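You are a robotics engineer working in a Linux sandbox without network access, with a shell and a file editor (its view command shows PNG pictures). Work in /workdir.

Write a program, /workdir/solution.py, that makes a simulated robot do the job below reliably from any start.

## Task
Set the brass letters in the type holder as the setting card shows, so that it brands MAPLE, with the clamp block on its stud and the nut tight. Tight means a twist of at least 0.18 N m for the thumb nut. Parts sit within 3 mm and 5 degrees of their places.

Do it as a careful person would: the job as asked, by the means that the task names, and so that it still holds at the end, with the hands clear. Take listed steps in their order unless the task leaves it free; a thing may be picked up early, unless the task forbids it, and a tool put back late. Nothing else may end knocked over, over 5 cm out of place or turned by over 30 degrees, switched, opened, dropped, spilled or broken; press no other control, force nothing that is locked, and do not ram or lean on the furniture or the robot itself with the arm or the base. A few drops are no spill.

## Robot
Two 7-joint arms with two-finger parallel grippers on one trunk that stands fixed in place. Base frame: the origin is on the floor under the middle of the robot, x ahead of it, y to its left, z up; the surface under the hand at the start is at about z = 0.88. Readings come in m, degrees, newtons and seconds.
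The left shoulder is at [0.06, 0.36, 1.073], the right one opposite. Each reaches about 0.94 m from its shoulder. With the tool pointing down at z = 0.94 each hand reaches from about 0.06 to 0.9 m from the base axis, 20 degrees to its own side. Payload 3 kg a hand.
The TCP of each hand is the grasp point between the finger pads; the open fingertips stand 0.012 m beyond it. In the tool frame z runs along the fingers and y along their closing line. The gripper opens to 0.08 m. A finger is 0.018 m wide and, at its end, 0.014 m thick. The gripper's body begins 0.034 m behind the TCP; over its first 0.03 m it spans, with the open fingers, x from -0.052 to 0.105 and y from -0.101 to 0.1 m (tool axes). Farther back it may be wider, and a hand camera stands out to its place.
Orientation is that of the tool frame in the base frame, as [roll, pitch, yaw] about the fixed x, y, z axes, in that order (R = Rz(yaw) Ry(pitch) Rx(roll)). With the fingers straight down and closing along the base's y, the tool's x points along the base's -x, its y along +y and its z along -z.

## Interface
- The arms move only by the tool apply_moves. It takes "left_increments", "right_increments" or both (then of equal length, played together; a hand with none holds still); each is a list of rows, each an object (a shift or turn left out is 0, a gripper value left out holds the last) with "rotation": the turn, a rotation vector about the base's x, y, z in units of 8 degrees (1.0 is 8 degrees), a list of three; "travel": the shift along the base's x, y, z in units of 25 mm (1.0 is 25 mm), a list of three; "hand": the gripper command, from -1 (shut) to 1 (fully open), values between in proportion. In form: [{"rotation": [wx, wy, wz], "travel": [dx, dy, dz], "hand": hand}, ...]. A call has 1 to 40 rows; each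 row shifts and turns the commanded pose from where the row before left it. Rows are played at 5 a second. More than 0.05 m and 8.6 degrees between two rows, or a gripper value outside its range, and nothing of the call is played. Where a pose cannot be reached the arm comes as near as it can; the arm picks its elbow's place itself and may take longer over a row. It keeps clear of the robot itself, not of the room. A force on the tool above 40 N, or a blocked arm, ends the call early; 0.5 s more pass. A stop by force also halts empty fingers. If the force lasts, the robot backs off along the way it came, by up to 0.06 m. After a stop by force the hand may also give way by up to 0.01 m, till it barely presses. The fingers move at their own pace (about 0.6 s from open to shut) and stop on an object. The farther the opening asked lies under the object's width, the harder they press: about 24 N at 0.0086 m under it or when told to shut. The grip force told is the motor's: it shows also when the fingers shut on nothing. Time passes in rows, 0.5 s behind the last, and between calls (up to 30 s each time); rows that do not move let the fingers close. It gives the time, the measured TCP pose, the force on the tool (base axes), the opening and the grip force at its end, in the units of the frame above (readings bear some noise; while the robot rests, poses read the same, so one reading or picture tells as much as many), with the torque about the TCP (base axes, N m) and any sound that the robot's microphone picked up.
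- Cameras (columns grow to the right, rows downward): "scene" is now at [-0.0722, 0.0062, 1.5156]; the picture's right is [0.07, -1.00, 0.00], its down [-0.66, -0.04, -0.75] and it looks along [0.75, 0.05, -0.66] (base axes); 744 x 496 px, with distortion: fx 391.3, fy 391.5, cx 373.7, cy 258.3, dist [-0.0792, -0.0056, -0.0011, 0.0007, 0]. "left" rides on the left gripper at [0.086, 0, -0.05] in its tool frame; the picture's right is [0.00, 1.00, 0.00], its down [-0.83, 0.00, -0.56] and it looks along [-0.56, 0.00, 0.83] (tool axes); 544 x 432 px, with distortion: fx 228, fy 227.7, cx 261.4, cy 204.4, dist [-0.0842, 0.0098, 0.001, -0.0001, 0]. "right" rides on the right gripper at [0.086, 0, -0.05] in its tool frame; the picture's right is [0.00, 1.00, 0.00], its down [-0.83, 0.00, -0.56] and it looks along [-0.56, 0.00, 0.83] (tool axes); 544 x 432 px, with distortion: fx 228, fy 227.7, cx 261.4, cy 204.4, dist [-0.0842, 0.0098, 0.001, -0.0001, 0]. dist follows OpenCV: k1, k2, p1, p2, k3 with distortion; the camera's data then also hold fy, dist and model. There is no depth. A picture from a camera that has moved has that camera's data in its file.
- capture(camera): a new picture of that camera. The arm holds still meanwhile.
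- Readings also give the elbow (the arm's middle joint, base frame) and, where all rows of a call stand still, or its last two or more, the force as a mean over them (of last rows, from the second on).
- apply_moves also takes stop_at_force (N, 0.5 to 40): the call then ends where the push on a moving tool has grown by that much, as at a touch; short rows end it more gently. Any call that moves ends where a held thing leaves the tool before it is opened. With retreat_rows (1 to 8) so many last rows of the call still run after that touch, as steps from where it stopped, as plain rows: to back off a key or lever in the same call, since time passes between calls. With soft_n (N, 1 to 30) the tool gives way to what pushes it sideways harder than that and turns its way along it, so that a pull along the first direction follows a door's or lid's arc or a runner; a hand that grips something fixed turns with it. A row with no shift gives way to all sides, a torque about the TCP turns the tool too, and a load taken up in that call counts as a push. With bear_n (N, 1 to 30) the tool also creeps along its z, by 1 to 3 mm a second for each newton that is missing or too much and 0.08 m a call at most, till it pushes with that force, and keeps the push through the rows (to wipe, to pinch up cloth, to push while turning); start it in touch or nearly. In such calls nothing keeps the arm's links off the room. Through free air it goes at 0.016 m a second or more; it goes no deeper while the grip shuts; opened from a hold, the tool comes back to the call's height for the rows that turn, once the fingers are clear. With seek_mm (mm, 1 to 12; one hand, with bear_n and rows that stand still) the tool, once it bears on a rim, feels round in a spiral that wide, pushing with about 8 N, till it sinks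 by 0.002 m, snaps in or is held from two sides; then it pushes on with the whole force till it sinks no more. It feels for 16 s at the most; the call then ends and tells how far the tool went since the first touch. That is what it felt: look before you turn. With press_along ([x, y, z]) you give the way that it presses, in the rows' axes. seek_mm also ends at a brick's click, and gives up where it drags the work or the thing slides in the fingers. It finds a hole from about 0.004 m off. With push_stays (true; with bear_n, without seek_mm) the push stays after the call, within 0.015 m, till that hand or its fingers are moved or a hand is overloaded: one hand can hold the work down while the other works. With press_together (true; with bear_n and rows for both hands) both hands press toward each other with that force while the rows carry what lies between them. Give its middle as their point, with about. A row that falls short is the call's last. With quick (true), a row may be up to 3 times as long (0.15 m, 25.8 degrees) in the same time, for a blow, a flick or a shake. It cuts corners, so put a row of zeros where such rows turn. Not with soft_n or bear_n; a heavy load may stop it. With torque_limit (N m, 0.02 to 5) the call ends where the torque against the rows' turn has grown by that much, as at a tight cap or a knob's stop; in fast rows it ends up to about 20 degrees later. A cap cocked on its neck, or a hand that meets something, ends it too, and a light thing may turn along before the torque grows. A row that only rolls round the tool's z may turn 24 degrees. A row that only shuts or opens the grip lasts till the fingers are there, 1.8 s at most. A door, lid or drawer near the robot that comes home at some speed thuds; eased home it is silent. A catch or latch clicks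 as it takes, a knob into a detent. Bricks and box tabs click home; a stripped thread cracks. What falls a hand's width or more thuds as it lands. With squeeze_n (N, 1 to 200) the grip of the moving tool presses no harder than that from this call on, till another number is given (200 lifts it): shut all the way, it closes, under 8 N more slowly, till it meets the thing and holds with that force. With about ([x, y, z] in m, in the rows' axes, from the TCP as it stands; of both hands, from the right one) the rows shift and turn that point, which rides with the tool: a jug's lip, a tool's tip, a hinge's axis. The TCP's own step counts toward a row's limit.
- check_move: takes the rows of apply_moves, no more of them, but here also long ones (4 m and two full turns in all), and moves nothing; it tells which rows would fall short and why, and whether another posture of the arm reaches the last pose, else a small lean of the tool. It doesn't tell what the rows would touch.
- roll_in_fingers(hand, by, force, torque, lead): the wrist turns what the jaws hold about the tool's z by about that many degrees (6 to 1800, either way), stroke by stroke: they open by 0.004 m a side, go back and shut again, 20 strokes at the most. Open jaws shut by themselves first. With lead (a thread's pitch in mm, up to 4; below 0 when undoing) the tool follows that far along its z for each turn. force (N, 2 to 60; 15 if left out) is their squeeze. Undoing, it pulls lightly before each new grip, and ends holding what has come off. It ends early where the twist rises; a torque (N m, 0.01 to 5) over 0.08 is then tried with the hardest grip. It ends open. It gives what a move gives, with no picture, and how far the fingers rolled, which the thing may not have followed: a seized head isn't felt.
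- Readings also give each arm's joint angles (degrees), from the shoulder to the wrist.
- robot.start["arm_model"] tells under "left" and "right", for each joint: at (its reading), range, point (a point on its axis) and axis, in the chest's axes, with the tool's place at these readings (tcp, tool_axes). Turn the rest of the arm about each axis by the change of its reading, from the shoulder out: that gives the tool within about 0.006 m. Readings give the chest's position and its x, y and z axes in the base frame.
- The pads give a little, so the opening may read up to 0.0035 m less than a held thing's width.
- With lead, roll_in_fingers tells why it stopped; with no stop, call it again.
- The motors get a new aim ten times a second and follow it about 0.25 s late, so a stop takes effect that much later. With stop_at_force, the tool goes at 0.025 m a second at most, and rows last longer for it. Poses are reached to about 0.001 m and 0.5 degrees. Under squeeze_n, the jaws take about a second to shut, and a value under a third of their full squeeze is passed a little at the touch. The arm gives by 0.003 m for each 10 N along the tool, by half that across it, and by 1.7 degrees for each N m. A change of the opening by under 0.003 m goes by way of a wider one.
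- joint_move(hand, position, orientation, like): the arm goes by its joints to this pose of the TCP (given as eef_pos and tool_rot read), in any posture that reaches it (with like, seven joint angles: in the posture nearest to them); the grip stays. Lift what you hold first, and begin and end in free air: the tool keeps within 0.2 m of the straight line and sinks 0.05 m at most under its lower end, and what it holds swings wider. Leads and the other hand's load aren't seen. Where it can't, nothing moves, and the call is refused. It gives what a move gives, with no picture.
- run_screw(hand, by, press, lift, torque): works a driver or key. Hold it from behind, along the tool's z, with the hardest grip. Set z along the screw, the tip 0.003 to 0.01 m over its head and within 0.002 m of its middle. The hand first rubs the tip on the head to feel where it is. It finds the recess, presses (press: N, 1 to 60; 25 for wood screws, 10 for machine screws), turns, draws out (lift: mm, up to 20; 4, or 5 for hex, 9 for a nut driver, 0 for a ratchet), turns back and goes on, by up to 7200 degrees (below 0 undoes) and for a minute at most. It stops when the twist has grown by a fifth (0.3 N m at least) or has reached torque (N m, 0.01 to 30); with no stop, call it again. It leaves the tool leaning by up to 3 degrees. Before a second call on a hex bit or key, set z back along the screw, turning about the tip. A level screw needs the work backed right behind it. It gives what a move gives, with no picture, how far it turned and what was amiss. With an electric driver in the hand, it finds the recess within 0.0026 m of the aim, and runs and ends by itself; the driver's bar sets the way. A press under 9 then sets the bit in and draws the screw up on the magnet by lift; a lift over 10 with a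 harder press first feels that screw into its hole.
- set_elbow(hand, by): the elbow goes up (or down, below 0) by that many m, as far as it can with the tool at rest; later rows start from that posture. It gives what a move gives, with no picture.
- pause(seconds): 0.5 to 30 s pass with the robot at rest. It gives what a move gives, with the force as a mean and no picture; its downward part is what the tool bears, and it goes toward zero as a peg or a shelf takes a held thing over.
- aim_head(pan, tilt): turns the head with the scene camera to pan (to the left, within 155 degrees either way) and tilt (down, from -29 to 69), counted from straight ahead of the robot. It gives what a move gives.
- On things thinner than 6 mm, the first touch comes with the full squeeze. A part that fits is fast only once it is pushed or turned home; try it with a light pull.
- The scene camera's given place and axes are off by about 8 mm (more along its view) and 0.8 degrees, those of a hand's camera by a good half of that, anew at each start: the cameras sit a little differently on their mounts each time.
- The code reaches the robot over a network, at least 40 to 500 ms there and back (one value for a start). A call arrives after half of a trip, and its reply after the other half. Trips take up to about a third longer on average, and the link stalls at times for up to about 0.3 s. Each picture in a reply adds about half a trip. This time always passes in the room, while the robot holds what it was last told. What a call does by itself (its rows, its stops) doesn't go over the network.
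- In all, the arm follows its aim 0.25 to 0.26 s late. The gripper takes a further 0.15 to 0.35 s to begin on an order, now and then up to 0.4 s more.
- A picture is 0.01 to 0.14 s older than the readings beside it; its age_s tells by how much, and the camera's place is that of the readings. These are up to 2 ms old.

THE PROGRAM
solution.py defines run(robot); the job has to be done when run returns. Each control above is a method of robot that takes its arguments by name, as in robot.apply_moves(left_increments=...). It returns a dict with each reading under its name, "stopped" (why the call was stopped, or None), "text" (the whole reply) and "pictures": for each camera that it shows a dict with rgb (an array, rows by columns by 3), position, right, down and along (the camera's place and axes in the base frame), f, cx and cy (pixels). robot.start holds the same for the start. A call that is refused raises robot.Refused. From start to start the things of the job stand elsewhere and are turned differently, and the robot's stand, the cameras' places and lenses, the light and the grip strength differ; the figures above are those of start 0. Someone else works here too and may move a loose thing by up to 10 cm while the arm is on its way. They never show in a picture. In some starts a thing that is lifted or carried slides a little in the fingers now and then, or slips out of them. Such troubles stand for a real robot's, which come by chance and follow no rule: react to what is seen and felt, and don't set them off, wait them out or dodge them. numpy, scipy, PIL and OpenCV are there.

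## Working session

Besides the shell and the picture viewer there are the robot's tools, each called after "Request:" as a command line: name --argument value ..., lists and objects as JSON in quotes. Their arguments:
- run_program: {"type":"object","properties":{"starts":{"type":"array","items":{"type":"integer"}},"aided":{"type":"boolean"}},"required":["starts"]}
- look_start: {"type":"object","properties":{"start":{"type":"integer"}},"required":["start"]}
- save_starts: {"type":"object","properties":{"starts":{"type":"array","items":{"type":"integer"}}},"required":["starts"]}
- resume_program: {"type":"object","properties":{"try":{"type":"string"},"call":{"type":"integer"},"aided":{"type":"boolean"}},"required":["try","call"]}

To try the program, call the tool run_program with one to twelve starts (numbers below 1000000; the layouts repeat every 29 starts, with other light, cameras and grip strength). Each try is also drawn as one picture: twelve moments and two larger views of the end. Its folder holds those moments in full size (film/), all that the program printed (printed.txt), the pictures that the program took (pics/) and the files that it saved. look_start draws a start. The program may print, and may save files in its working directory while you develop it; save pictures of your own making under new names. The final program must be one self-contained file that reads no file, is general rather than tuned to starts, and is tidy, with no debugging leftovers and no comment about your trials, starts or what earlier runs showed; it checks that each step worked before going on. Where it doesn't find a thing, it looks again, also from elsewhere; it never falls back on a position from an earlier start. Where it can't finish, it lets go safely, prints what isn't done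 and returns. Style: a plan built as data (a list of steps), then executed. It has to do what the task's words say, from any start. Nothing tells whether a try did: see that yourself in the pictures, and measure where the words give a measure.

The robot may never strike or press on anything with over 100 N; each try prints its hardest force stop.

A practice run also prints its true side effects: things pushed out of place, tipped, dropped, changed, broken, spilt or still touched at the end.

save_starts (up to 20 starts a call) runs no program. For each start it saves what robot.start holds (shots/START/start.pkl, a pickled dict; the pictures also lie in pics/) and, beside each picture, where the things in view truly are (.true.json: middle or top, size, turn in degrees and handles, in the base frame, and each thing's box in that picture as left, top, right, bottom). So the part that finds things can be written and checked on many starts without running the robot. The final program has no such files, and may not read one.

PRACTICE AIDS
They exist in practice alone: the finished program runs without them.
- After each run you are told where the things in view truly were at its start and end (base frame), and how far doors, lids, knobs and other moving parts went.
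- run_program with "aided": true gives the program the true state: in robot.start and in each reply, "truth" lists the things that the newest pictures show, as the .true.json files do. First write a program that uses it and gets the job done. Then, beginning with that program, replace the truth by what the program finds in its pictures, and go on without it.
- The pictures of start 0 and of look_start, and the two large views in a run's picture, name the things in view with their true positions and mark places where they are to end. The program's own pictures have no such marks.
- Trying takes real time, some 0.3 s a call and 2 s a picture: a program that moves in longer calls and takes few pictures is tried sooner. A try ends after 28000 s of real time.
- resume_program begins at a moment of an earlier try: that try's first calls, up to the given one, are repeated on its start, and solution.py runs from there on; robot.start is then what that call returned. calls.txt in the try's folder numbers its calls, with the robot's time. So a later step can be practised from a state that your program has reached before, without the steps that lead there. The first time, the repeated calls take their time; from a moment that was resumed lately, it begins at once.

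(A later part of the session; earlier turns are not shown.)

```bash
cd /workdir; cat src/f_grasp.py
```

```text
# ---------------------------------------------------------------- choosing grasps and places

HOVER = .045                        # over a grasp, from where the camera sees the part
RUN_IN = .007                       # a letter is let into the channel so far short of its place
STROKE = 100                        # the nut is turned so far at a time, which keeps the fingers off the letters
FLIPS = {2: ((-25, 55), (-26, 46), (-15, 57)), 0: ((50, -28), (45, -27))}   # tilts to take and to set down a block


@dataclass(eq=False)
class Grasp:
    thing: Thing
    pose: Pose
    width: float
    opening: float
    cost: float = 0.

    def skin(self):
        """Points all over the part, in the tool's frame."""
        x, y, z = self.thing.size
        return self.pose.to_own(self.thing.to_base(skin((-x / 2, x / 2, -y / 2, y / 2, 0, z), .006)))

    def fits(self, width):
        return abs(width - self.width) < (.003 if self.thing.name in HOME else .007)

    def centred(self, point):
        """The grasp as it is with the tool at that point: the fingers draw the part to their middle."""
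        pose = replace(self.pose, point=point)
        closing = pose.axes[:, 1]
        thing = replace(self.thing, foot=self.thing.foot + closing * ((point - self.pose.point) @ closing))
        return replace(self, pose=pose, thing=thing)

    def room(self, relief):
        """The clearance of the open hand on its way down, and of the fingers as they shut."""
        return float(min(relief.clearance(self.pose.to_base(hand_skin(round(opening, 3))))
                         for opening in (self.opening, self.width + .003)))


@dataclass
class Move:
    """An arm, its grasp of a part, and the tool's pose where the part is put."""
    arm: Arm
    grasp: Grasp
    place: Pose
    cost: float
    result: Thing = None            # the part as it then lies on the bench; None if it goes in the holder


def grasp_of(thing, turn, tilt=0., shift=0., spare=.012, higher=0.):
    """The grasp at a turn from the part's yaw, shifted along the part's x (its y if turned across).
    Fingers that come askew turn the part square as they shut."""
    across, askew = (0, 0) if thing.name == "nut" else (round(turn / 90) % 2, abs(wrap(turn, 90)))
    tips = higher + max(.003, thing.size[2] - (.011 if thing.name in WIDTH else .006 if thing.name == "clamp" else .015))
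    pose = Pose(thing.to_base([0, shift, 0] if across else [shift, 0, 0]), thing.yaw + turn, tilt)
    pose = pose.moved(-PAD * pose.axes[:, 2] * [1, 1, 0])
    pose = pose.moved(up(tips + .012 * heading(tilt)[0] + .009 * abs(heading(tilt)[1])))
    width, length = thing.size[1 - across], thing.size[across]
    opening = np.dot([width, length], heading(askew)[:2]) + spare
    return Grasp(thing, pose, width, opening, 150 * higher + abs(tilt) / 40 + askew / 8 + (spare < .01) * .6)


def seating_grasps(thing):
    """The grasps from which a part can go straight into the holder."""
    if thing.name == "nut":
        ways = product(range(0, 360, 30), [0])
    elif thing.name == "clamp":
        ways = product((0, 180), (.002, .007, -.004))
    else:
        clear = max(0., .010 - thing.size[0] / 2)       # of the letter before it in the row
        ways = product((0, 180), (clear, clear + .003))
    return [replace(grasp, cost=grasp.cost + 50 * abs(shift)) for turn, shift in ways for spare in (.012, .006)
            for grasp in [grasp_of(thing, turn, 0, shift, spare)]]


def shifting_grasps(thing):
    """The grasps from which a part can be put elsewhere as it is."""
    highers = dict(clamp=[0], stray=np.arange(0, min(thing.size[2] - .005, .0125), .002)).get(thing.name, (0, .0035))
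    return [replace(grasp, cost=grasp.cost + 100 * abs(shift) + 2 * (thing.name == "stray" and turn % 180 > 0))
            for turn, tilt, shift, spare, higher in
            product(range(0, 360, 18), (0, -15, 15, -27, 27, 40), (0, -.005, .005), (.012, .006), highers)
            if not shift or thing.name != "nut" and turn % 90 == 0
            for grasp in [grasp_of(thing, turn, tilt, shift, spare, higher)]]


def flipping_grasps(block):
    """The grasps of a block near its face, each with the tilt at which it is then set down on end."""
    shift = min(block.size[0] / 2 - .0065, .003 if block.name == "stray" else 1)
    return [(replace(grasp, cost=grasp.cost + (80 - abs(end - start)) / 6 + higher * 100), end)
            for quarter, tilts in FLIPS.items() for start, end in tilts
            for spare, higher in product((.012, .006), (0, .002))
            for grasp in [grasp_of(block, 90 * quarter, start, shift, spare, higher)]]


def alike(a, b, distance, angle):
    """Whether two poses of the tool are about the same."""
    return span(a.point, b.point) < distance and max(abs(wrap(a.yaw - b.yaw, 180)), abs(a.tilt - b.tilt)) < angle


def seating_strain(arm, pose, relief):
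    """The arm's strain at a pose over the holder; more than 1 where the hand's body has no room there."""
    return arm.strain(pose) if relief.clearance(pose.to_base(hand_skin(0, False))) >= .003 else 1.5


class Planner:
    """Chooses among the ways to move a part: the clearest and easiest one that an arm reaches."""

    def __init__(self, bench, arms):
        self.bench, self.arms = bench, arms
        self.failed = []            # the poses at which taking a part or putting it down came to nothing
        self.spent = []             # the poses at which parts were put down

    def takes(self, grasps, relief):
        """Each arm with each of the grasps that is clear and within its reach, the best first."""
        options = []
        for grasp in grasps:
            room = grasp.room(relief)
            tried = sum(alike(grasp.pose, old, .008, 20) for old in self.failed)
            for arm in self.arms if room else ():
                pose = arm.wound(grasp.pose)
                strain = arm.strain(pose)
                if strain < 1 and arm.wrist_rise(pose, relief) < 0:
                    cost = grasp.cost + .3 * MARGINS.index(room) ** 2 + 2 * strain ** 2 + 8 * tried + arm.parked
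                    options.append((arm, replace(grasp, pose=pose, cost=cost), grasp))
        return sorted(options, key=lambda option: option[1].cost)

    @staticmethod
    def reached(moves):
        """Those among the best moves that the robot finds within reach."""
        for move in sorted(moves, key=lambda m: m.cost)[:16]:
            pick, place = move.grasp.pose, move.place
            if move.arm.reaches([pick.moved(up(.08)), pick, pick.moved(up(.06)), place.moved(up(.06)), place]):
                yield move

    def seatings(self, thing, relief):
        """The moves of a part straight to its place in the holder."""
        for arm, grasp, _ in self.takes(seating_grasps(thing), relief):
            place = arm.wound(grasp.pose.carried(thing, self.bench.place(thing.name)))
            if thing.name == "nut":
                place = self.stroke_start(arm, place.point)
            if seating_strain(arm, place, relief) < 1:
                swing = abs(place.yaw - grasp.pose.yaw) / 300
                yield Move(arm, grasp, place, grasp.cost + 2 * arm.strain(place) ** 2 + swing)

    def stroke_start(self, arm, point):
        """The pose from which the arm turns the nut best, with the fingers across the channel half way."""
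        middle = arm.wound(Pose(point, self.bench.holder.yaw), 180)
        return replace(middle, yaw=middle.yaw + STROKE / 2)

    def setting_down(self, arm, grasp, tilt, relief):
        """The best moves that put a grasped part on a free spot, from where it can be taken well."""
        points, rooms = self.bench.free_spots(relief)
        thing, flipped = grasp.thing, abs(tilt - grasp.pose.tilt) > 45
        body = Pose(np.zeros(3), 0, tilt).to_base(grasp.skin())
        tips = Pose(np.zeros(3), 0, tilt).to_base(hand_skin(0))[:, 2].min() - .003
        tool = Pose(-np.r_[body.mean(0)[:2], min(body[:, 2].min(), tips) if thing.name == "stray" else body[:, 2].min()], 0, tilt)
        result = Thing(thing.name, np.zeros(3), thing.yaw - grasp.pose.yaw, thing.size, face=thing.face)
        if flipped:
            result = Thing(thing.name, np.zeros(3), 0, (thing.size[2], thing.size[1], BODY + RELIEF))
            thens = [[grasp_of(result, turn), grasp_of(result, turn + 90)] for turn in (0, 180)]
        elif thing.name == "block":
            thens = [[g] for g, _ in flipping_grasps(result)[::4]]
        else:
            thens = [[grasp_of(result, turn)] for turn in (0, 180)]

        def clear(pose, opening, yaw):
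            cloud = Thing(thing.name, np.zeros(3), yaw, thing.size).to_base(pose.to_base(hand_skin(round(opening, 3))))
            return relief.rise(points[:, None] + cloud[cloud[:, 2] < .13], .005) < -.0012

        def onward(other, grasp, frame):
            """The strain of taking the part up from there with that grasp, and of seating it."""
            pose = Pose(frame.to_base(grasp.pose.point), frame.yaw + grasp.pose.yaw, grasp.pose.tilt)
            return max(other.strain(pose), at_holder[other, grasp]) + .3 * (other is not arm)

        at_holder = {(other, then[0]): 0 if result.name not in HOME else seating_strain(
            other, then[0].pose.carried(result, self.bench.place(thing.name)), relief)
            for other in self.arms for then in thens}
        moves = []
        for yaw in range(0, 360, 20):
            usable = clear(tool, grasp.opening, yaw)
            if not usable.any():
                continue
            ready = [np.all([clear(g.pose, g.opening, yaw) for g in then], 0) for then in thens]
            for index in np.flatnonzero(usable):
                frame = replace(result, foot=points[index], yaw=yaw)
                place = arm.wound(Pose(frame.to_base(tool.point), yaw, tilt))
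                if arm.strain(place) >= 1:
                    continue
                after = min([onward(other, then[0], frame)
                             for then, free in zip(thens, ready) if free[index] for other in self.arms] + [1.5])
                needed = np.hypot(*result.size[:2]) / 2 + .02
                cost = (grasp.cost + 2 * arm.strain(place) ** 2 + 3 * after ** 2 + 200 * max(0., needed - rooms[index])
                        + 3 * span(frame.foot, thing.foot) + abs(place.yaw - grasp.pose.yaw) / 300
                        + 3 * sum(alike(place, old, .025, 30) for old in self.spent)
                        + 8 * sum(alike(place, old, .05, 30) for old in self.failed))
                if rooms[index] > needed - .015:
                    moves.append(Move(arm, grasp, place, cost, replace(frame, yaw=wrap(yaw + result.yaw))))
        best = []
        for move in sorted(moves, key=lambda m: m.cost):
            if len(best) < 4 and not any(alike(move.place, b.place, .03, 30) for b in best):
                best += [move] * bool(arm.wrist_rise(move.place, relief) < 0)
        return best

    def settings_down(self, tilts, relief):
        """Good moves to free spots from grasps, each given with the tilt at which it is set down."""
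        moves, kinds = [], set()
        for arm, grasp, given in self.takes(tilts, relief):
            kind = arm.side, round(grasp.pose.yaw), np.sign(grasp.pose.tilt)
            if kind not in kinds and len(kinds) < 8 and sum(m.cost < grasp.cost + 1 for m in moves) < 4:
                kinds.add(kind)
                moves += self.setting_down(arm, grasp, tilts[given], relief)
        return moves

    def furthering(self, thing, relief):
        """The best move that seats a part or stands a block on end, or None."""
        if thing.name in HOME:
            moves = self.seatings(thing, relief)
        else:
            moves = self.settings_down(dict(flipping_grasps(thing)), relief) if thing.face else []
        return next(self.reached(moves), None)

    def shifting(self, thing, relief):
        """The best move of a part to a free spot, if possible to one from which the work goes on; or None."""
        first = None
        for move in self.reached(self.settings_down({g: g.pose.tilt for g in shifting_grasps(thing)}, relief)):
            if not (thing.name in HOME or thing.face) or self.furthering(move.result, relief):
                return move
            first = first or move
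        return first
```

```bash
cd /workdir; sed -n 1,270p src/g_job.py
```

```text
# ---------------------------------------------------------------- the job

HEAD_AIMS = ((0, 45), (30, 45), (-30, 45), (0, 60), (60, 45), (-60, 45))
SURROUNDINGS = ([(.22, .03), (-.22, .03)], [(-.3, .15), (0, .2), (.3, .15)])      # in the holder's frame, like SEARCH
SEARCH = [(x, y) for y in (.05, .15, -.03) for x in (0, .17, -.17)] + [(.3, .08), (-.3, .08), (.1, .25), (-.1, .25)]
PROOF, TWIST = .2, .32              # N m: the twist that the nut has to bear, and the most that it is given
EASED = .033                        # the fingers' opening between two strokes at the nut


class Job:
    """The steps of the work, and what they have found and done so far."""

    def __init__(self, robot):
        self.robot = robot
        self.arms = left, right = [Arm(robot, "left"), Arm(robot, "right")]
        left.other, right.other = right, left
        self.bench = self.planner = None
        self.leads = {}             # for each part, the places where it was last seen or may have fallen
        self.doubted = set()        # the parts that may lie otherwise than they seem
        self.wanted = None
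        self.checked = set()        # the parts that were seen or felt to sit right

    # Looking.

    def look(self, point, yaws=None, ahead=.035, height=.15, arms=None):
        """A picture of a point from the handiest of these yaws; None where no arm gets there."""
        relief, options = self.bench.relief(), []
        for arm, tilt in product(arms or [arm for arm in self.arms if arm.load] or self.planner.arms, (0, -15, -30)):
            outward = bearing(point - arm.shoulder)
            for rank, yaw in enumerate(yaws or (outward, outward - arm.sign * 60)):
                pose = arm.wound(viewpoint(point, yaw, ahead, height, tilt))
                pose = pose.at_least(pose.point[2] + arm.rise(pose, relief, arm.shape()) + .002)
                if arm.strain(pose) < 1:
                    options.append((2 * arm.strain(pose) ** 2 + .3 * rank + arm.parked - tilt / 50, arm, pose))
        for _, arm, pose in sorted(options, key=lambda option: option[0])[:4]:
            if arm.travel(pose, self.bench, insist=False):
                return arm.snap()
        return None

    def take_in(self, view):
        if view:
            self.bench.update(view)
            self.leads.update({thing.name: [thing.foot] for thing in self.bench.loose})

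    def holder_from_head(self):
        for pan, tilt in HEAD_AIMS:
            view = View(self.robot.capture(camera="scene")["pictures"]["scene"])
            holder = find_holder([view], np.array([.55, 0, 0]), .75)
            if holder:
                return holder
            self.robot.aim_head(pan=pan, tilt=tilt)
        raise Mishap("the type holder is not to be seen")

    def calibrate(self, arm):
        """Views round the holder, from which the arm's camera is put right; none if it is out of reach."""
        holder, views = self.bench.holder, []
        near, side = (holder.to_base([-arm.sign * x, y, 0]) for x, y in ((.04, 0), (.1, .04)))
        outward = bearing(near - arm.shoulder)
        arm.camera_error = np.zeros(6)
        for point, yaws, ahead, height in ((side, [holder.yaw + 90, outward], .07, .27),
                                           (near, [outward + arm.sign * 70], .035, .17),
                                           (near, [holder.yaw + 90, outward], .1, .2),
                                           (near, [outward - arm.sign * 80], .035, .17)):
            views.append(self.look(point, yaws, ahead, height, [arm]))
            if not views[-1]:
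                return []
        arm.camera_error = camera_error(views)
        for view in views:
            view.correct(arm.camera_error)
        return views

    def survey(self):
        """Find the holder, what stands round it, and the loose parts."""
        for arm in self.arms:
            arm.park()
        self.bench = Bench(self.holder_from_head())
        views = {arm: self.calibrate(arm) for arm in self.arms}
        arms, views = [arm for arm in views if views[arm]], sum(views.values(), [])
        holder = arms and find_holder(views, self.bench.holder.foot, .15)
        if not holder:
            raise Mishap("the hands' cameras do not find the type holder")
        self.bench = bench = Bench(stud_ahead(holder, views))
        for places in SURROUNDINGS:
            points = [bench.holder.to_base([x, y, 0]) for x, y in places]
            views += filter(None, [self.look(point, None, .07, .27, arms) for point in points])
            if bench.map_fixtures(views):
                break
        for view in views:
            self.take_in(view)
        self.planner = Planner(bench, arms)

    def look_at_holder(self, x):
        """Look across the channel at that x, and bring the holder's pose up to date."""
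        for height in (.16, .24):
            holder = self.bench.holder
            view = self.look(holder.to_base([x, 0, 0]), [holder.yaw + 90, holder.yaw - 90], .03, height)
            if view and self.bench.follow_holder(view, ends=True):
                return view
        for y in (0, .08):
            view = self.look(holder.to_base([0, y, 0]), None, .07, .27)
            found = view and find_holder([view], holder.foot, .15)
            if found:
                self.bench.holder = found.shifted(0, 0, 180 * (abs(wrap(found.yaw - holder.yaw)) > 90))
                break
        raise Mishap("the type holder is not where it was")

    def circle(self, point, yaw, ahead, height):
        """Views of a point from four sides, as far as the arms get there."""
        views = (self.look(point, [yaw + turn + aside for aside in (0, 25, -25)], ahead, height)
                 for turn in (0, 90, 180, 270))
        return [view for view in views if view]

    def examine(self, block):
        """Look at a block from above and from all round; gives it with its true size and its face,
        or None if it is no lying letter."""
        bench = self.bench
        above = self.look(block.foot)
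        self.take_in(above)
        block = next((t for t in bench.loose if span(t.foot, block.foot) < .014 and t.name == "block"), None)
        if not block or not above:
            return None
        views = self.circle(block.foot, block.yaw, .075, .125) + [above]
        letter = max((t for view in views for t in read_faces(view, block.foot, .009)),
                     key=lambda t: t.score, default=None)
        bench.forget(block)
        if letter and letter.score > .85:
            bench.loose.append(letter)
            return None
        block = fit_block(block.foot, views, bench.brass())
        bench.loose.append(turned_to_face(block, views) if block.score > BLOCK_SURE else block)
        return bench.loose[-1] if block.score > BLOCK_SURE else None

    def rummage(self, name, point, least=STRAY_SURE):
        """Look from all round for a part near a point; gives it as a stray unless it lies as it was thought to."""
        bench = self.bench
        views = self.circle(point, bench.holder.yaw + 45, .07, .15)
        unsure = [t for t in bench.loose if t.name in (name, "block") and span(t.foot, point) < .08]
        if len(views) > 1:
            middle, axes, score = find_tumbled(name, views, point, bench.relief(*unsure, wary=False))
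            misses = sum(span(pose.point, middle) < .015 for pose in self.planner.failed)
            if score > least + .04 * misses:
                stray = boxed(name, middle, axes)
                for thing in unsure:
                    same = np.linalg.norm(thing.middle - stray.middle) < .004 and not stray.face
                    if same and (thing.name == name or thing.face):
                        return thing
                    if thing.name == name or span(thing.foot, stray.foot) < .03:
                        bench.loose.remove(thing)
                return stray
        for view in views:
            self.take_in(view)
        return None

    def search(self, name):
        """Look for a part, first where it was last; after each look, yields what may be that part or None."""
        leads, examined = self.leads.get(name, []), []

        def blocks(points, radius):
            def rank(block):
                return min(span(block.foot, point) for point in points) + block.sight / 10 - block.face / 50

            for block in sorted((t for t in self.bench.loose if t.name == "block" and name in WIDTH), key=rank):
                if rank(block) < radius and block.face:
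                    yield block
                elif rank(block) < radius and all(span(block.foot, foot) > .014 for foot in examined):
                    examined.append(block.foot)
                    yield self.examine(block)

        for point in leads:
            yield self.take_in(self.look(point, height=.19))
        for point in leads:
            yield from blocks([point], .1)
            yield self.rummage(name, point)
        for x, y in SEARCH:
            yield from blocks([self.bench.holder.foot], 1)
            yield self.take_in(self.look(self.bench.holder.to_base([x, y, 0]), height=.19))
        for point in leads + examined:
            yield self.rummage(name, point, STRAY_SURE - .1)

    def locate(self, name):
        """The loose part of that name, or a block or a stray that may be it."""
        for thing in chain([None], self.search(name)):
            if thing := self.bench.named(name) or thing:
                return name in self.doubted and thing.name != "stray" and self.rummage(name, thing.foot) or thing
        raise Mishap(f"the {name} is not to be found")

    # Handling.

    def choose(self, thing, detour):
        """The move that seats a part or stands it up or, where that is awkward, brings it to a better spot."""
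        bench, planner = self.bench, self.planner
        for wary in (True, False):
            relief = bench.relief(thing, wary=wary)
            move = planner.furthering(thing, relief)
            if not move or move.grasp.cost > detour + 1:
                shift = planner.shifting(thing, relief)
                if shift and (not move or shift.grasp.cost + detour < move.grasp.cost):
                    move = shift
            if move:
                return move
        others = [t for t in bench.loose if t is not thing and (t.name in HOME or t.name == "block")]
        others.sort(key=lambda t: span(t.foot, thing.foot))
        kept_free = Thing("room", thing.foot, 0, (.2, .2, .0012))
        for count in range(1, len(others) + 1):
            if planner.takes(shifting_grasps(thing), bench.relief(thing, *others[:count], wary=False)):
                for other in others[count - 1::-1]:
                    if move := planner.shifting(other, bench.relief(other, wary=False, more=[kept_free])):
                        return move
                break
        raise Mishap(f"no hand can get at the {thing.name}")

    def confirm(self, thing, view):
        """A part as it is seen from just over it."""
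        bench = self.bench
        if thing.name == "block":
            fit = fit_outline(thing, [view], bench.brass(), (4, 2))
            if fit.score > .4 and span(fit.foot, thing.foot) < .004:
                return thing
            bench.forget(thing)
            self.take_in(view)
        else:
            self.take_in(view)
            seen = bench.named(thing.name)
            if not seen or seen is thing:
                rival = any(span(t.foot, thing.foot) < .008 and t.name not in (thing.name, "block") for t in bench.loose)
                seen = not rival and refit(thing, view, bench.grey() * (thing.name not in WIDTH))
                bench.forget(thing)
                bench.loose += [seen] * bool(seen)
            if seen and thing.name == "nut":
                seen.yaw = thing.yaw
            if seen and span(seen.foot, thing.foot) < .008 and abs(wrap(seen.yaw - thing.yaw)) < 12:
                return seen
        raise Mishap(f"the {thing.name} is not where it was")

    def pick(self, move):
        bench, arm, grasp = self.bench, move.arm, move.grasp
        self.planner.failed.append(grasp.pose)
        self.doubted.add(self.wanted)
        arm.travel(grasp.pose.moved(up(HOVER)), bench, grasp.opening)
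        thing = grasp.thing if grasp.thing.name == "stray" else self.confirm(grasp.thing, arm.snap())
        grasp = replace(grasp, thing=thing, pose=grasp.pose.carried(grasp.thing, thing))
        if bench.relief(thing, wary=False).rise(grasp.pose.to_base(hand_skin(round(grasp.opening - .002, 3))), 0) > .001:
            raise Mishap(f"there is no room for the fingers at the {thing.name}")
        clear = bench.relief(wary=False, more=[thing]).rise(grasp.pose.to_base(hand_skin(0)), .003)
        arm.go(grasp.pose.moved(up(min(HOVER, clear + .004))))
        arm.centre(grasp.pose.point)
        if arm.feel(replace(arm.pose, point=np.r_[arm.pose.point[:2], grasp.pose.point[2]]), 4, .003) > .003:
            bench.forget(thing)
            raise Mishap(f"the fingers met something on their way down to the {thing.name}")
        arm.set_fingers(0)
        bench.forget(thing)
        if not grasp.fits(arm.width):
            raise Mishap(f"the fingers did not get hold of the {thing.name}")
        self.planner.failed.pop()
        self.leads[self.wanted] = [point for point in self.leads.get(self.wanted, []) if span(point, thing.foot) > .02]
        if thing.name != "stray":
            self.doubted.remove(self.wanted)
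        arm.load = grasp.centred(arm.reading("eef_pos"))
        arm.lift(.03)

    def release(self, arm):
        opening, arm.load = arm.load.opening, None
        arm.set_fingers(opening)
        arm.lift(.03)

    def put_down(self, move):
        arm = move.arm
        self.planner.spent.append(move.place)
        self.planner.failed.append(move.place)
```

```bash
cd /workdir; sed -n 270,530p src/g_job.py
```

```text
        self.planner.failed.append(move.place)
        arm.travel(move.place.moved(up(.03)), self.bench)
        arm.go(move.place.moved(up(.01)), step=.01)
        arm.feel(move.place.moved(up(-.003)), 3, .0015)
        self.planner.failed.pop()
        self.release(arm)
        self.bench.loose += [replace(move.result, face=False)] * (move.result.name != "stray")
        self.take_in(self.look(move.result.foot))
        if not any(t.name in WIDTH and span(t.foot, move.result.foot) < .02 for t in self.bench.loose):
            self.leads[move.result.name if move.result.name in HOME else self.wanted] = [move.result.foot]

    def fetch(self, name):
        """Get a part into a hand so that it can be seated, standing it up or moving it first if need be."""
        self.wanted = name
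        for moves in range(8):
            move = self.choose(self.locate(name), 2.5 + 2 * moves)
            self.pick(move)
            if not move.result:
                return move
            self.put_down(move)
        raise Mishap(f"the {name} does not get ready to be set")

    def bring_over(self, move, height, short=0.):
        """Carry the held part to a height over its place, or short of it; gives the tool's pose with it seated."""
        bench, arm, thing = self.bench, move.arm, move.arm.load.thing
        arm.travel(move.place.moved(up(height + .025)), bench)
        if not bench.follow_holder(arm.snap(), ends=False):
            raise Mishap("the type holder is not where it was")
        target = bench.place(thing.name, short)
        if thing.name == "nut":
            target.yaw = thing.yaw + move.place.yaw - arm.load.pose.yaw
        place = arm.wound(arm.load.pose.carried(thing, target))
        arm.go(place.moved(up(height)), step=.01)
        arm.centre(place.point)
        return place

    def lower(self, arm, z, slack, force, radius):
        """Let the held part down to the tool's level z, feeling round where it bears on a rim."""
        for ways in ((), (0,), (radius,), (radius,)):
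            for way in ways:
                arm.press(force, way)
            if arm.pose.point[2] > z + .002:
                arm.feel(arm.pose.moved(up(z - arm.pose.point[2])), 4)
            if arm.reading("eef_pos")[2] < z + slack:
                return
        raise Mishap(f"the {arm.load.thing.name} does not go in")

    def unseat(self, name, seen):
        """Count a part as loose again, as it was seen or with its place as a lead."""
        self.bench.seated.remove(name)
        self.leads[name] = [self.bench.place(name).foot]
        self.bench.loose += [seen] * bool(seen)
        self.checked.discard(name)
        self.doubted.add(name)
        raise Mishap(f"the {name} does not sit right")

    def check_row(self):
        """Read the letters in the holder, of which one that was read before may be hidden now.
        Where one is off, the last counts as loose: setting it again pushes the whole row home."""
        bench = self.bench
        letters = [name for name in ROW if name in bench.seated]
        view = self.look_at_holder(np.mean([0] + [HOME[name] for name in letters]))
        row = {name: refit(bench.place(name), view) for name in letters}
        for name in letters:
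            if not row[name] and name not in self.checked:
                view = self.look_at_holder(HOME[name] + .01)
                row[name] = refit(bench.place(name), view) or self.unseat(name, None)
        if not all(bench.at_home(seen, .0025) for seen in row.values() if seen):
            self.unseat(*row.popitem())
        self.checked.update(row)

    def set_letter(self, name):
        """Let a letter into the channel, short of its place if there is room, and push it home."""
        move = self.fetch(name)
        arm = move.arm
        short = .001 if any(HOME[other] > HOME[name] for other in self.bench.seated) else RUN_IN
        place = self.bring_over(move, RAIL - FLOOR + .004, short)
        self.lower(arm, place.point[2] - .001, .006, 8, 4)
        arm.ease()
        arm.lift(.0007)
        along = self.bench.holder.axes[:, 0]
        for force in (3.5, 5, 7):
            to_go = (arm.pose.point - place.point) @ along + short + .002
            if arm.feel(arm.pose.moved(-to_go * along), force, .0006) < .0023:
                break
        self.bench.seated.append(name)
        self.release(arm)

    def set_clamp(self):
        move = self.fetch("clamp")
        place = self.bring_over(move, BODY + RELIEF + .003)
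        self.lower(move.arm, place.point[2] + .007, .003, 6, 4)
        self.bench.seated.append("clamp")
        self.release(move.arm)

    def check_clamp(self):
        bench = self.bench
        for x in (HOME["clamp"], HOME["clamp"] - .025):
            view = self.look_at_holder(x)
            clamp = fit_outline(bench.place("clamp"), [view], solids_of(map(bench.place, ROW)), (4, 2))
            if clamp.score > .3 and bench.at_home(clamp, .003):
                return self.checked.add("clamp")
        self.unseat("clamp", None)

    def grip_nut(self, arm):
        """Shut the fingers on the nut on the stud, ready for a stroke; gives the grasp, or None if it is not there."""
        grasp = grasp_of(self.bench.place("nut"), 0, higher=.001)
        grasp.pose = self.planner.stroke_start(arm, grasp.pose.point)
        arm.go(grasp.pose)
        arm.centre(grasp.pose.point)
        arm.set_fingers(0)
        return grasp if grasp.fits(arm.width) else None

    def stroke(self, arm, torque):
        """Turn the nut by one stroke and let go; tells whether it bore that torque."""
        if arm.opening and not self.grip_nut(arm):
            raise Mishap("the fingers did not get hold of the nut")
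        bore = arm.twist(STROKE, torque)
        arm.set_fingers(EASED)
        return bore

    def set_nut(self):
        """Put the nut on the stud and give it a first turn."""
        move = self.fetch("nut")
        arm = move.arm
        place = self.bring_over(move, STUD_TOP - RAIL + .005)
        self.lower(arm, place.point[2] + .001, .008, 5, 3)
        if arm.reading("eef_pos")[2] < place.point[2] + .0025:
            self.let_go(arm)
            move = self.choose(replace(self.locate("nut"), name="stray", face=True), 99)
            self.pick(move)
            self.put_down(move)
            raise Mishap("the nut was upside down")
        self.bench.seated.append("nut")
        arm.load = None
        for _ in range(4):
            self.stroke(arm, PROOF)
        arm.lift(.02)

    def tighten(self):
        """See by a light pull that the nut has taken the thread, run it down till it has borne the twist twice,
        give it more, and feel how high it stands."""
        nut = self.bench.place("nut")
        arm = min(self.planner.arms, key=lambda a: a.parked)
        top = self.planner.stroke_start(arm, nut.foot + up(nut.size[2] + TIP))
        arm.travel(top.moved(up(.01)), self.bench, EASED)
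        grasp = self.grip_nut(arm)
        if not grasp or not arm.feel(arm.pose.moved(up(.008)), 2.5, .001) and grasp.fits(arm.width):
            arm.load = grasp
            self.unseat("nut", None)
        arm.set_fingers(EASED)
        if 2 not in accumulate(self.stroke(arm, PROOF) for _ in range(50)):
            raise Mishap("the nut does not get tight")
        for _ in range(4):
            self.stroke(arm, TWIST)
        arm.lift(.02)
        arm.set_fingers(0)
        arm.feel(top.moved(up(-.004)), 3, .001)
        proud = arm.reading("eef_pos")[2] - top.point[2]
        arm.lift(.03)
        if abs(proud) > .002:
            raise Mishap("the nut is not down on the clamp block")
        self.checked.add("nut")

    def check_work(self):
        self.checked -= set(ROW)
        self.check_row()
        self.checked.add("all")

    def let_go(self, arm):
        """Put down what a hand still holds, or note where it may have fallen; then rise."""
        load = arm.load
        if load and load.fits(arm.width):
            arm.lift(.03)
            relief = self.bench.relief()
            moves = self.planner.setting_down(arm, load, load.pose.tilt, relief)
            self.put_down(next(self.planner.reached(moves), Move(arm, load, load.pose, 0, load.thing)))
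        elif load:
            way = np.linspace(arm.pose.point, arm.origin, 1 + round(span(arm.pose.point, arm.origin) / .1))
            self.leads[load.thing.name if load.thing.name in HOME else self.wanted] = list(way)
            self.doubted.add(self.wanted)
            arm.load = None
        elif not arm.parked and arm.pose.point[2] < TABLE + .07:
            arm.set_fingers(min(WIDE, arm.width + .008))
            arm.lift(.03)

    def recover(self):
        """Free the hands after a hitch, and see how the holder and the row in it stand."""
        for arm in self.arms:
            self.let_go(arm)
        if self.planner:
            self.check_row()

    def stuck(self):
        """Whether a hand cannot get rid of its load, or keeps running into something."""
        return any(arm.load or arm.knocks > 2 for arm in self.arms)

    def withdraw(self):
        for arm in self.arms:
            self.let_go(arm)
            arm.park()


# ---------------------------------------------------------------- the plan

@dataclass(frozen=True)
class Step:
    aim: str
    do: callable
    done: callable
    tries: int = 8


def seated(name):
    return lambda job: name in job.bench.seated


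def checked(name):
    return lambda job: name in job.checked


PLAN = [Step("find the holder and the parts", Job.survey, lambda job: job.planner, 3),
        *(step for letter in ROW for step in (
            Step(f"set the letter {letter}", partial(Job.set_letter, name=letter), seated(letter)),
            Step(f"check the letter {letter}", Job.check_row, checked(letter)))),
        Step("put the clamp block on its stud", Job.set_clamp, seated("clamp")),
        Step("check the clamp block", Job.check_clamp, checked("clamp")),
        Step("start the nut on the stud", Job.set_nut, seated("nut")),
        Step("tighten the nut", Job.tighten, checked("nut"), 4),
        Step("look the work over", Job.check_work, checked("all"), 4)]


def attempt(robot, action, *arguments):
    """Whether an action went through; says what stood in its way if not."""
    try:
        action(*arguments)
    except (Mishap, robot.Refused) as trouble:
        print(f"Hitch: {trouble}.")
        return False
    return True


def run(robot):
    job, tries = Job(robot), Counter()
    while steps := list(dropwhile(lambda step: step.done(job), PLAN)):
        tries[steps[0]] += 1
        if tries[steps[0]] > steps[0].tries or job.stuck():
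            break
        if not attempt(robot, steps[0].do, job):
            any(attempt(robot, job.recover) for _ in range(3))
    any(attempt(robot, job.withdraw) for _ in range(3))
    print("Not done: " + "; ".join(step.aim for step in steps) + "." if steps else "Done.")
```

```bash
cd /workdir; cat src/d_bench.py; cat tr.sh; grep -n "choose\|map_fix" runs/025_start38/trace.txt | tail -30; cat /tmp/t8.py
```

```text
# ---------------------------------------------------------------- what is known of the bench

MARGINS = (.008, .005, .003, .0015, .0005)      # grades of sideways clearance
CLOSE = .2                                      # the sight of a close look


class Relief:
    """The heights of things over the bench top, on a millimetre grid."""
    HALF = 520

    def __init__(self, centre, things):
        self.corner = centre[:2] - self.HALF * .001
        self.heights = np.zeros((2 * self.HALF, 2 * self.HALF), np.float32)
        self.grown = {0: self.heights}
        for solid in sorted(solids_of(things), key=lambda s: s[:, 2].max()):
            ring = cv2.convexHull(np.int32((solid[:, :2] - self.corner) * 16000))
            cv2.fillConvexPoly(self.heights, ring, float(solid[:, 2].max() - TABLE), shift=4)

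    def cells(self, points):
        cell = np.clip(np.rint((points[..., :2] - self.corner) * 1000).astype(int), 0, 2 * self.HALF - 1)
        return cell[..., 1], cell[..., 0]

    def top(self, points, margin=0.):
        """The highest level within a margin of each point."""
        radius = int(margin * 1000)
        if radius not in self.grown:
            self.grown[radius] = cv2.dilate(self.heights, disc(radius))
        return TABLE + self.grown[radius][self.cells(points)]

    def rise(self, points, margin):
        """How far a cloud of points (the last axis but one) has to rise to be clear."""
        return (self.top(points, margin) - points[..., 2]).max(-1)

    def clearance(self, points):
        """The widest of the margins that a cloud of points keeps; 0 where it touches something."""
        best = np.zeros(points.shape[:-2])
        for margin in MARGINS[::-1]:
            best = np.where(self.rise(points, margin) < -.0012, margin, best)
        return best


class Bench:
    """The holder, the things that are to be left alone, and the loose parts as last seen."""

    def __init__(self, holder):
        self.holder = holder
        self.fixtures = []
        self.loose = []
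        self.seated = []            # the names of the parts in the holder
        self.bare = np.zeros((1, 1), np.float32)
        self.ground = np.zeros((1, 1, 3))

    def place(self, name, short=0.):
        """A part as it sits in the holder, at its place or that far short of it."""
        foot = self.holder.to_base([HOME[name] + short, 0, RAIL if name == "nut" else FLOOR])
        return Thing(name, foot, self.holder.yaw)

    def standing(self):
        return [self.holder] + self.fixtures + [self.place(name) for name in self.seated]

    def relief(self, *but, wary=True, more=()):
        """All but some loose parts.  Wary, it takes the back of the bench to be full of other work."""
        things = self.standing() + [t for t in self.loose if all(span(t.foot, b.foot) > .008 for b in but)]
        board = next((t for t in self.fixtures if t.name == "board"), self.holder.shifted(0, .115))
        back = [Thing("back", board.to_base([0, start + .2, 0]), board.yaw, (1., .4, height))
                for start, height in ((.075, .012), (.22, .1))]
        return Relief(self.holder.foot, things + back * wary + list(more))

    def named(self, name):
        return next((thing for thing in self.loose if thing.name == name), None)

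    def forget(self, thing):
        self.loose = [t for t in self.loose if span(t.foot, thing.foot) > .008 and not t.name == thing.name != "block"]

    def at_home(self, thing, slack):
        """Whether a part is at its place in the holder."""
        x, y, _ = self.holder.to_own(thing.foot)
        return max(abs(x - HOME[thing.name]), abs(y)) < slack and abs(wrap(thing.yaw - self.holder.yaw)) < 5

    def brass(self, but=None):
        """The solids that look like brass in a picture."""
        things = [t for t in self.standing()[1:] + self.loose
                  if t is not but and (t.name == "card" or t.name in WIDTH)]
        return [self.holder.to_base(corners(CHANNEL))] + solids_of(things)

    def grey(self):
        """The solids that could pass for the clamp block or the nut."""
        return solids_of(t for t in self.standing() if t.name != "board")

    def follow_holder(self, view, ends):
        """Fit the holder anew, lengthwise too if the view shows its ends; tells whether it is there."""
        fit = self.holder
        if ends:
            bases = [fit_outline(replace(fit, name="base").shifted(x, 0), [view]) for x in (0, -.01, .01, -.02, .02)]
            fit = replace(max(bases, key=lambda t: t.score), name="holder")
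        fit = fit_outline(fit, [view], solids_of([*map(self.place, self.seated), *self.loose]),
                          vary=lambda holder, dy, dyaw: holder.shifted(0, dy, dyaw), steps=(.0006, .4))
        if fit.score > .45:
            self.holder = fit
        return fit.score > .45

    def map_fixtures(self, views):
        """Find the large things round the holder; tells whether all are found."""
        found = [find_fixture(name, views, self.holder) for name in ("board", "card", "vice", "scale")]
        self.fixtures = [thing for thing in found if thing]
        self.ground = lattice(self.holder.foot, self.holder.yaw, .4, .3, .002)
        self.bare = np.zeros(self.ground.shape[:2], np.float32)
        return all(found)

    def feet(self, view, point, height, relief):
        """Where a thing can stand if the view shows this point of it, that high over its foot."""
        feet = []
        for level in TABLE + np.array([0, SIZE["board"][2], BASE]):
            foot = view.through(point, level + height) - up(height)
            if (abs(relief.top(lattice(foot, 0, .006, .006, .006)) - level) < .001).any():
                feet.append(foot)
        return feet

    def spot(self, view):
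        """The loose parts that a view shows."""
        relief = Relief(self.holder.foot, self.standing())
        known = [self.holder.to_base(corners(CHANNEL))] + solids_of(
            t for t in self.standing()[1:] if t.name != "board")

        def rests(thing):
            under = relief.top(lattice(thing.foot, thing.yaw, .005, .005, .005))
            return max(abs(under[1, 1] - thing.foot[2]), under.max() - thing.foot[2]) < .001

        def best(tries, least):
            return max((t for t in tries if t.score > least and rests(t)), key=lambda t: t.score, default=None)

        found, brass = [], view.cue("brass", known)
        for point in brass_spots(view, known):
            if all(span(point, thing.middle) > .015 for thing in found):
                letter = best((letter for foot in self.feet(view, point, .018, relief)
                               for letter in read_faces(view, foot, .009)
                               if stands_out(letter, view, brass)), LETTER_SURE)
                found += [letter] if letter else []
        known += solids_of(found)
        for point in brass_spots(view, known):
            if all(span(point, thing.middle) > .015 for thing in found):
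                block = best((fit_block(foot, [view], known) for foot in self.feet(view, point, .012, relief)),
                             BLOCK_SURE)
                found += [block] if block and view.shows(block) else []
        for name in ("clamp", "nut"):
            if name not in self.seated:
                height = SIZE[name][2]
                part = best((fit_part(replace(rough, foot=foot), view, self.grey())
                             for rough in patches(name, [view], view.origin, .3, 3, self.grey())
                             for foot in self.feet(view, rough.foot + up(height), height, relief)), PART_SURE)
                found += [part] if part and view.shows(part) else []
        return [thing for thing in found if thing.name not in self.seated and thing.sight < .55]

    def gone(self, thing, view):
        """Whether the view shows the place of a loose part, and nothing of its colour there."""
        top = lattice(thing.foot + up(thing.size[2]), thing.yaw, .009, .009, .0015)
        cover = [solid for t in self.standing()[1:] if t.name != "board" for solid in t.solids()]
        colour = view.sample(view.cue(CUE[thing.name], cover), top)
        return view.sight(thing.middle) < .55 and np.isfinite(colour).all() and colour.mean() < .25

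    def update(self, view):
        """Take in what a view shows; a poorer sight of an unmoved part does not replace a better one."""
        def newer(new, old):
            if (new.name == "block") != (old.name == "block"):
                return old.name == "block" or new.sight < min(CLOSE, old.sight + .02)
            return new.sight < max(old.sight, CLOSE) or span(new.foot, old.foot) > .02 * new.sight

        self.loose = [thing for thing in self.loose if not self.gone(thing, view)]
        for new in self.spot(view):
            rivals = [old for old in self.loose
                      if span(old.foot, new.foot) < .014 or old.name == new.name != "block"]
            if all(newer(new, old) for old in rivals):
                self.loose = [thing for thing in self.loose if thing not in rivals] + [new]
        self.bare = np.fmax(self.bare, view.sample(view.cues["bare"], self.ground))

    def inside(self, points):
        """How far points lie within the ring of the things that stand on the bench, and so from its edges."""
        footprints = np.vstack([t.to_base(t.body()) for t in [self.holder] + self.fixtures])
        ring = cv2.convexHull(np.float32(footprints[:, :2]))
        return np.array([cv2.pointPolygonTest(ring, tuple(point[:2]), True) for point in points])

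    def hazard(self, points, relief):
        """How bad it is to let a part fall over each of these points; 0 over the clear bench top."""
        under = relief.top(points, .008) - TABLE
        return np.maximum((under > .01) * (1 + 20 * under), 2 * ramp(self.inside(points), .01, -.03))

    def free_spots(self, relief):
        """Bare places among the things that stand on the bench and along the board, and the room round each."""
        free = (cv2.blur(self.bare, (3, 3)) > .4) & (relief.top(self.ground) < TABLE + .001)
        rooms = cv2.distanceTransform(np.uint8(free), cv2.DIST_L2, 5)[::6, ::6].ravel() * .002
        points = self.ground[::6, ::6].reshape(-1, 3)
        for board in (thing for thing in self.fixtures if thing.name == "board"):
            line = board.to_base([[x, 0, board.size[2]] for x in np.arange(-.132, .133, .012)])
            clear = [room * (relief.top(line, room) < line[:, 2] + .001) for room in (.026, .036)]
            points, rooms = np.vstack([points, line]), np.r_[rooms, np.max(clear, 0)]
        good = (rooms > .021) & (self.inside(points) > .008)
        return points[good], rooms[good]
#!/bin/sh
# tr.sh run from to [pattern to drop]
awk -v a=$2 -v b=$3 '$1>=a && $1<=b' /workdir/runs/$1/trace.txt | grep -v "check [lr].*every\|> take_in\|> follow\|> choose\|> confirm\|> bring\|> put_d\|capture\|look_at_holder\|> check_row\|> locate\|> map_f${4:+\|$4}" | sed 's/\b0\.\([0-9]\)/.\1/g; s/, /,/g; s/stopped in row \([0-9]*\) ([a-z]* hand): /STOP\1 /; s/the force on the tool changed.*/force/; s/it sank and bears.*touch:/sank/; s/stop_at_force/f/; s/   */ /g' | cut -c1-${W:-210}
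170:109  237 > choose block[0.6649, 0.0513, 0.88] 14.3 s0.79/0.16 [25.  21.1 16. ] face=True 2.5000
173:111  252 < choose <left block[0.6649, 0.0513, 0.88] 14.3 s0.79/0.16 [25.  21.1 16. ] face=True P[0.6716, 0.053, 0.8969] -166 -15 o0.033 -> P[0.6149, -0.1333, 0.9117] -200 57 c4.3 shift>
245:171  315 > choose stray[0.6172, -0.1339, 0.8886] -202.2 s0.00/1.00 [15.4 22.1 25.4] face=False 4.5000
247:172  315 < choose <right stray[0.6172, -0.1339, 0.8886] -202.2 s0.00/1.00 [15.4 22.1 25.4] face=False P[0.6172, -0.1339, 0.9109] 158 0 o0.034 -> P[0.6209, -0.1355, 0.9104] 160 0 c0.0 shift>
283:200  380 > choose L[0.6207, -0.1355, 0.888] 159.4 s0.98/0.14 6.5000
285:201  380 < choose <right L[0.6207, -0.1355, 0.888] 159.4 s0.98/0.14 P[0.6184, -0.1346, 0.914] -21 0 o0.034 -> P[0.5057, 0.0669, 0.928] 90 0 c0.6 seat>
325:225  439 > choose P[0.6645, 0.14, 0.88] 33.3 s0.85/0.28 2.5000
328:227  447 < choose <left P[0.6645, 0.14, 0.88] 33.3 s0.85/0.28 P[0.6657, 0.1408, 0.906] 33 0 o0.034 -> P[0.506, 0.0527, 0.928] -90 0 c1.5 seat>
371:254  498 > choose A[0.6416, -0.0167, 0.888] -96.5 s0.97/0.15 2.5000
373:255  498 < choose <left A[0.6416, -0.0167, 0.888] -96.5 s0.97/0.15 P[0.6416, -0.0167, 0.914] -96 0 o0.034 -> P[0.5058, 0.0359, 0.928] -90 0 c0.0 seat>
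418:284  549 > choose M[0.565, 0.1409, 0.88] -155.0 s0.94/0.14 2.5000
421:286  549 < choose <left M[0.565, 0.1409, 0.88] -155.0 s0.94/0.14 P[0.5657, 0.1395, 0.9123] -65 27 o0.035 -> P[0.6375, 0.1907, 0.9123] -60 27 c1.5 shift>
451:306  586 > choose M[0.6371, 0.1924, 0.88] -149.0 s0.91/0.15 4.5000
453:307  586 < choose <left M[0.6371, 0.1924, 0.88] -149.0 s0.91/0.15 P[0.6371, 0.1924, 0.906] -149 0 o0.034 -> P[0.5056, 0.0147, 0.928] -90 0 c1.4 seat>
503:341  645 > choose clamp[0.4721, -0.1744, 0.88] -108.0 s0.89/0.24 2.5000
516:353  645 ! choose no hand can get at the clamp
529:356  667 > choose clamp[0.4721, -0.1744, 0.88] -108.0 s0.89/0.24 2.5000
542:368  667 ! choose no hand can get at the clamp
555:371  686 > choose clamp[0.4721, -0.1744, 0.88] -108.0 s0.89/0.24 2.5000
568:383  686 ! choose no hand can get at the clamp
581:386  708 > choose clamp[0.4721, -0.1744, 0.88] -108.0 s0.89/0.24 2.5000
594:398  708 ! choose no hand can get at the clamp
607:401  727 > choose clamp[0.4721, -0.1744, 0.88] -108.0 s0.89/0.24 2.5000
620:413  727 ! choose no hand can get at the clamp
633:416  746 > choose clamp[0.4721, -0.1744, 0.88] -108.0 s0.89/0.24 2.5000
646:428  746 ! choose no hand can get at the clamp
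659:431  763 > choose clamp[0.4721, -0.1744, 0.88] -108.0 s0.89/0.24 2.5000
672:443  763 ! choose no hand can get at the clamp
685:446  783 > choose clamp[0.4721, -0.1744, 0.88] -108.0 s0.89/0.24 2.5000
698:458  783 ! choose no hand can get at the clamp
# offline: each layout, a letter laid down at its own place or at random places; count moves
import sys; sys.path.insert(0,'/workdir/dev')
from load import *
import json
S=module()
def setup(s):
    class R:
        Refused=ValueError
    r=R(); r.start=pickle.load(open(f'shots/{s}/start.pkl','rb')); T={t['name']:t for f in glob.glob(f'shots/{s}/pics/*.true.json') for t in json.load(open(f))['things']}
    job=S.Job(r)
    for a in job.arms:
        a.parked=True
        a.wrist=lambda p,a=a: p.point-.207*p.axes[:,2]+.088*S.unit(np.cross(S.heading(S.bearing(p.point-a.shoulder)+90),p.axes[:,2]))
        a.reaches=lambda poses,a=a: all(-a.sign*S.bearing(a.wrist(p)-a.shoulder)<53 and np.linalg.norm(a.wrist(p)-a.shoulder)<.705 for p in poses)
    mk=lambda n,k:S.Thing(n,np.array([*T[k]['centre'][:2],T[k]['foot_top_z'][0]]),T[k]['yaw'])
    h=mk('holder','type holder'); B=job.bench=S.Bench(h)
    at=lambda n,x,y:S.Thing(n,h.to_base([x,y,0]),h.yaw)
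    B.fixtures=[mk('board','type board') if 'type board' in T else at('board',.035,.115),mk('card','setting card') if 'setting card' in T else at('card',-.24,.03),at('vice',.3235,-.009),at('scale',.123,.336)]
    B.ground=S.lattice(h.foot,h.yaw,.4,.3,.002); v=h.to_own(B.ground)[...,1]; B.bare=np.float32((v>-.085)&(v<.2))
    N={'clamp':'clamp block','nut':'thumb nut',**{c:f'letter {c.lower()} type' for c in 'AEHLMPS'}}
    for n,k in N.items():
        if k not in T: continue
        t=mk(n,k)
        if T[k]['tilt']: t=lay(t,abs(T[k]['foot_top_z'][1]-T[k]['foot_top_z'][0]-.022)<.0005,t.yaw)
        B.loose.append(t)
    job.planner=S.Planner(B,job.arms); return job
def lay(t,deep,yaw):
    w=S.WIDTH[t.name]; b=S.Thing('block',t.foot,yaw+90*deep,(.025,w,.022) if deep else (.025,.022,w),face=True); b.true=t.name; return b
def play(job):
    B=job.bench; out=[]; worst=0
    for n in list(S.ROW)+['clamp','nut']:
        for i in range(8):
            t=B.named(n) or next((x for x in B.loose if getattr(x,'true',0)==n),None)
            if t is None: break
            try: m=job.choose(t,2.5+2*i)
            except S.Mishap as e: out.append(f'{n}:FAIL'); B.forget(t); break
            B.forget(m.grasp.thing); onb='B' if m.result and m.result.foot[2]>.885 else ''
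            if m.result or i: out.append(f"{n if m.grasp.thing is t else '*'+m.grasp.thing.name}:{m.arm.side[0]}{m.cost:.0f}{onb}"+(f'({m.grasp.pose.tilt:.0f}>{m.place.tilt:.0f})' if m.result and m.place.tilt else ''))
            if not m.result: B.seated.append(n); break
            res=m.result; job.planner.spent.append(m.place)
            if res.name=='block' and not res.face: n2=m.grasp.thing.true; res=S.Thing(n2,res.foot,res.yaw+(90 if abs(res.size[0]-.022)<.0005 else 0))
            elif res.name=='block': res.true=m.grasp.thing.true
            B.loose.append(res)
        else: out.append('LOOP')
    return ' '.join(out)
if __name__=='__main__':
    extra=int(sys.argv[1])
    for s in map(int,sys.argv[2:]):
        job=setup(s); rng=np.random.default_rng(s+100*extra); t0=time.time(); B=job.bench
        for n in rng.choice(list(S.ROW),2*(extra>0),replace=False):
            t=B.named(n)
            if t: B.loose.remove(t); B.loose.append(lay(t,rng.integers(2),rng.uniform(0,360)))
        print(s,play(job),round(time.time()-t0),'s',flush=True)
```

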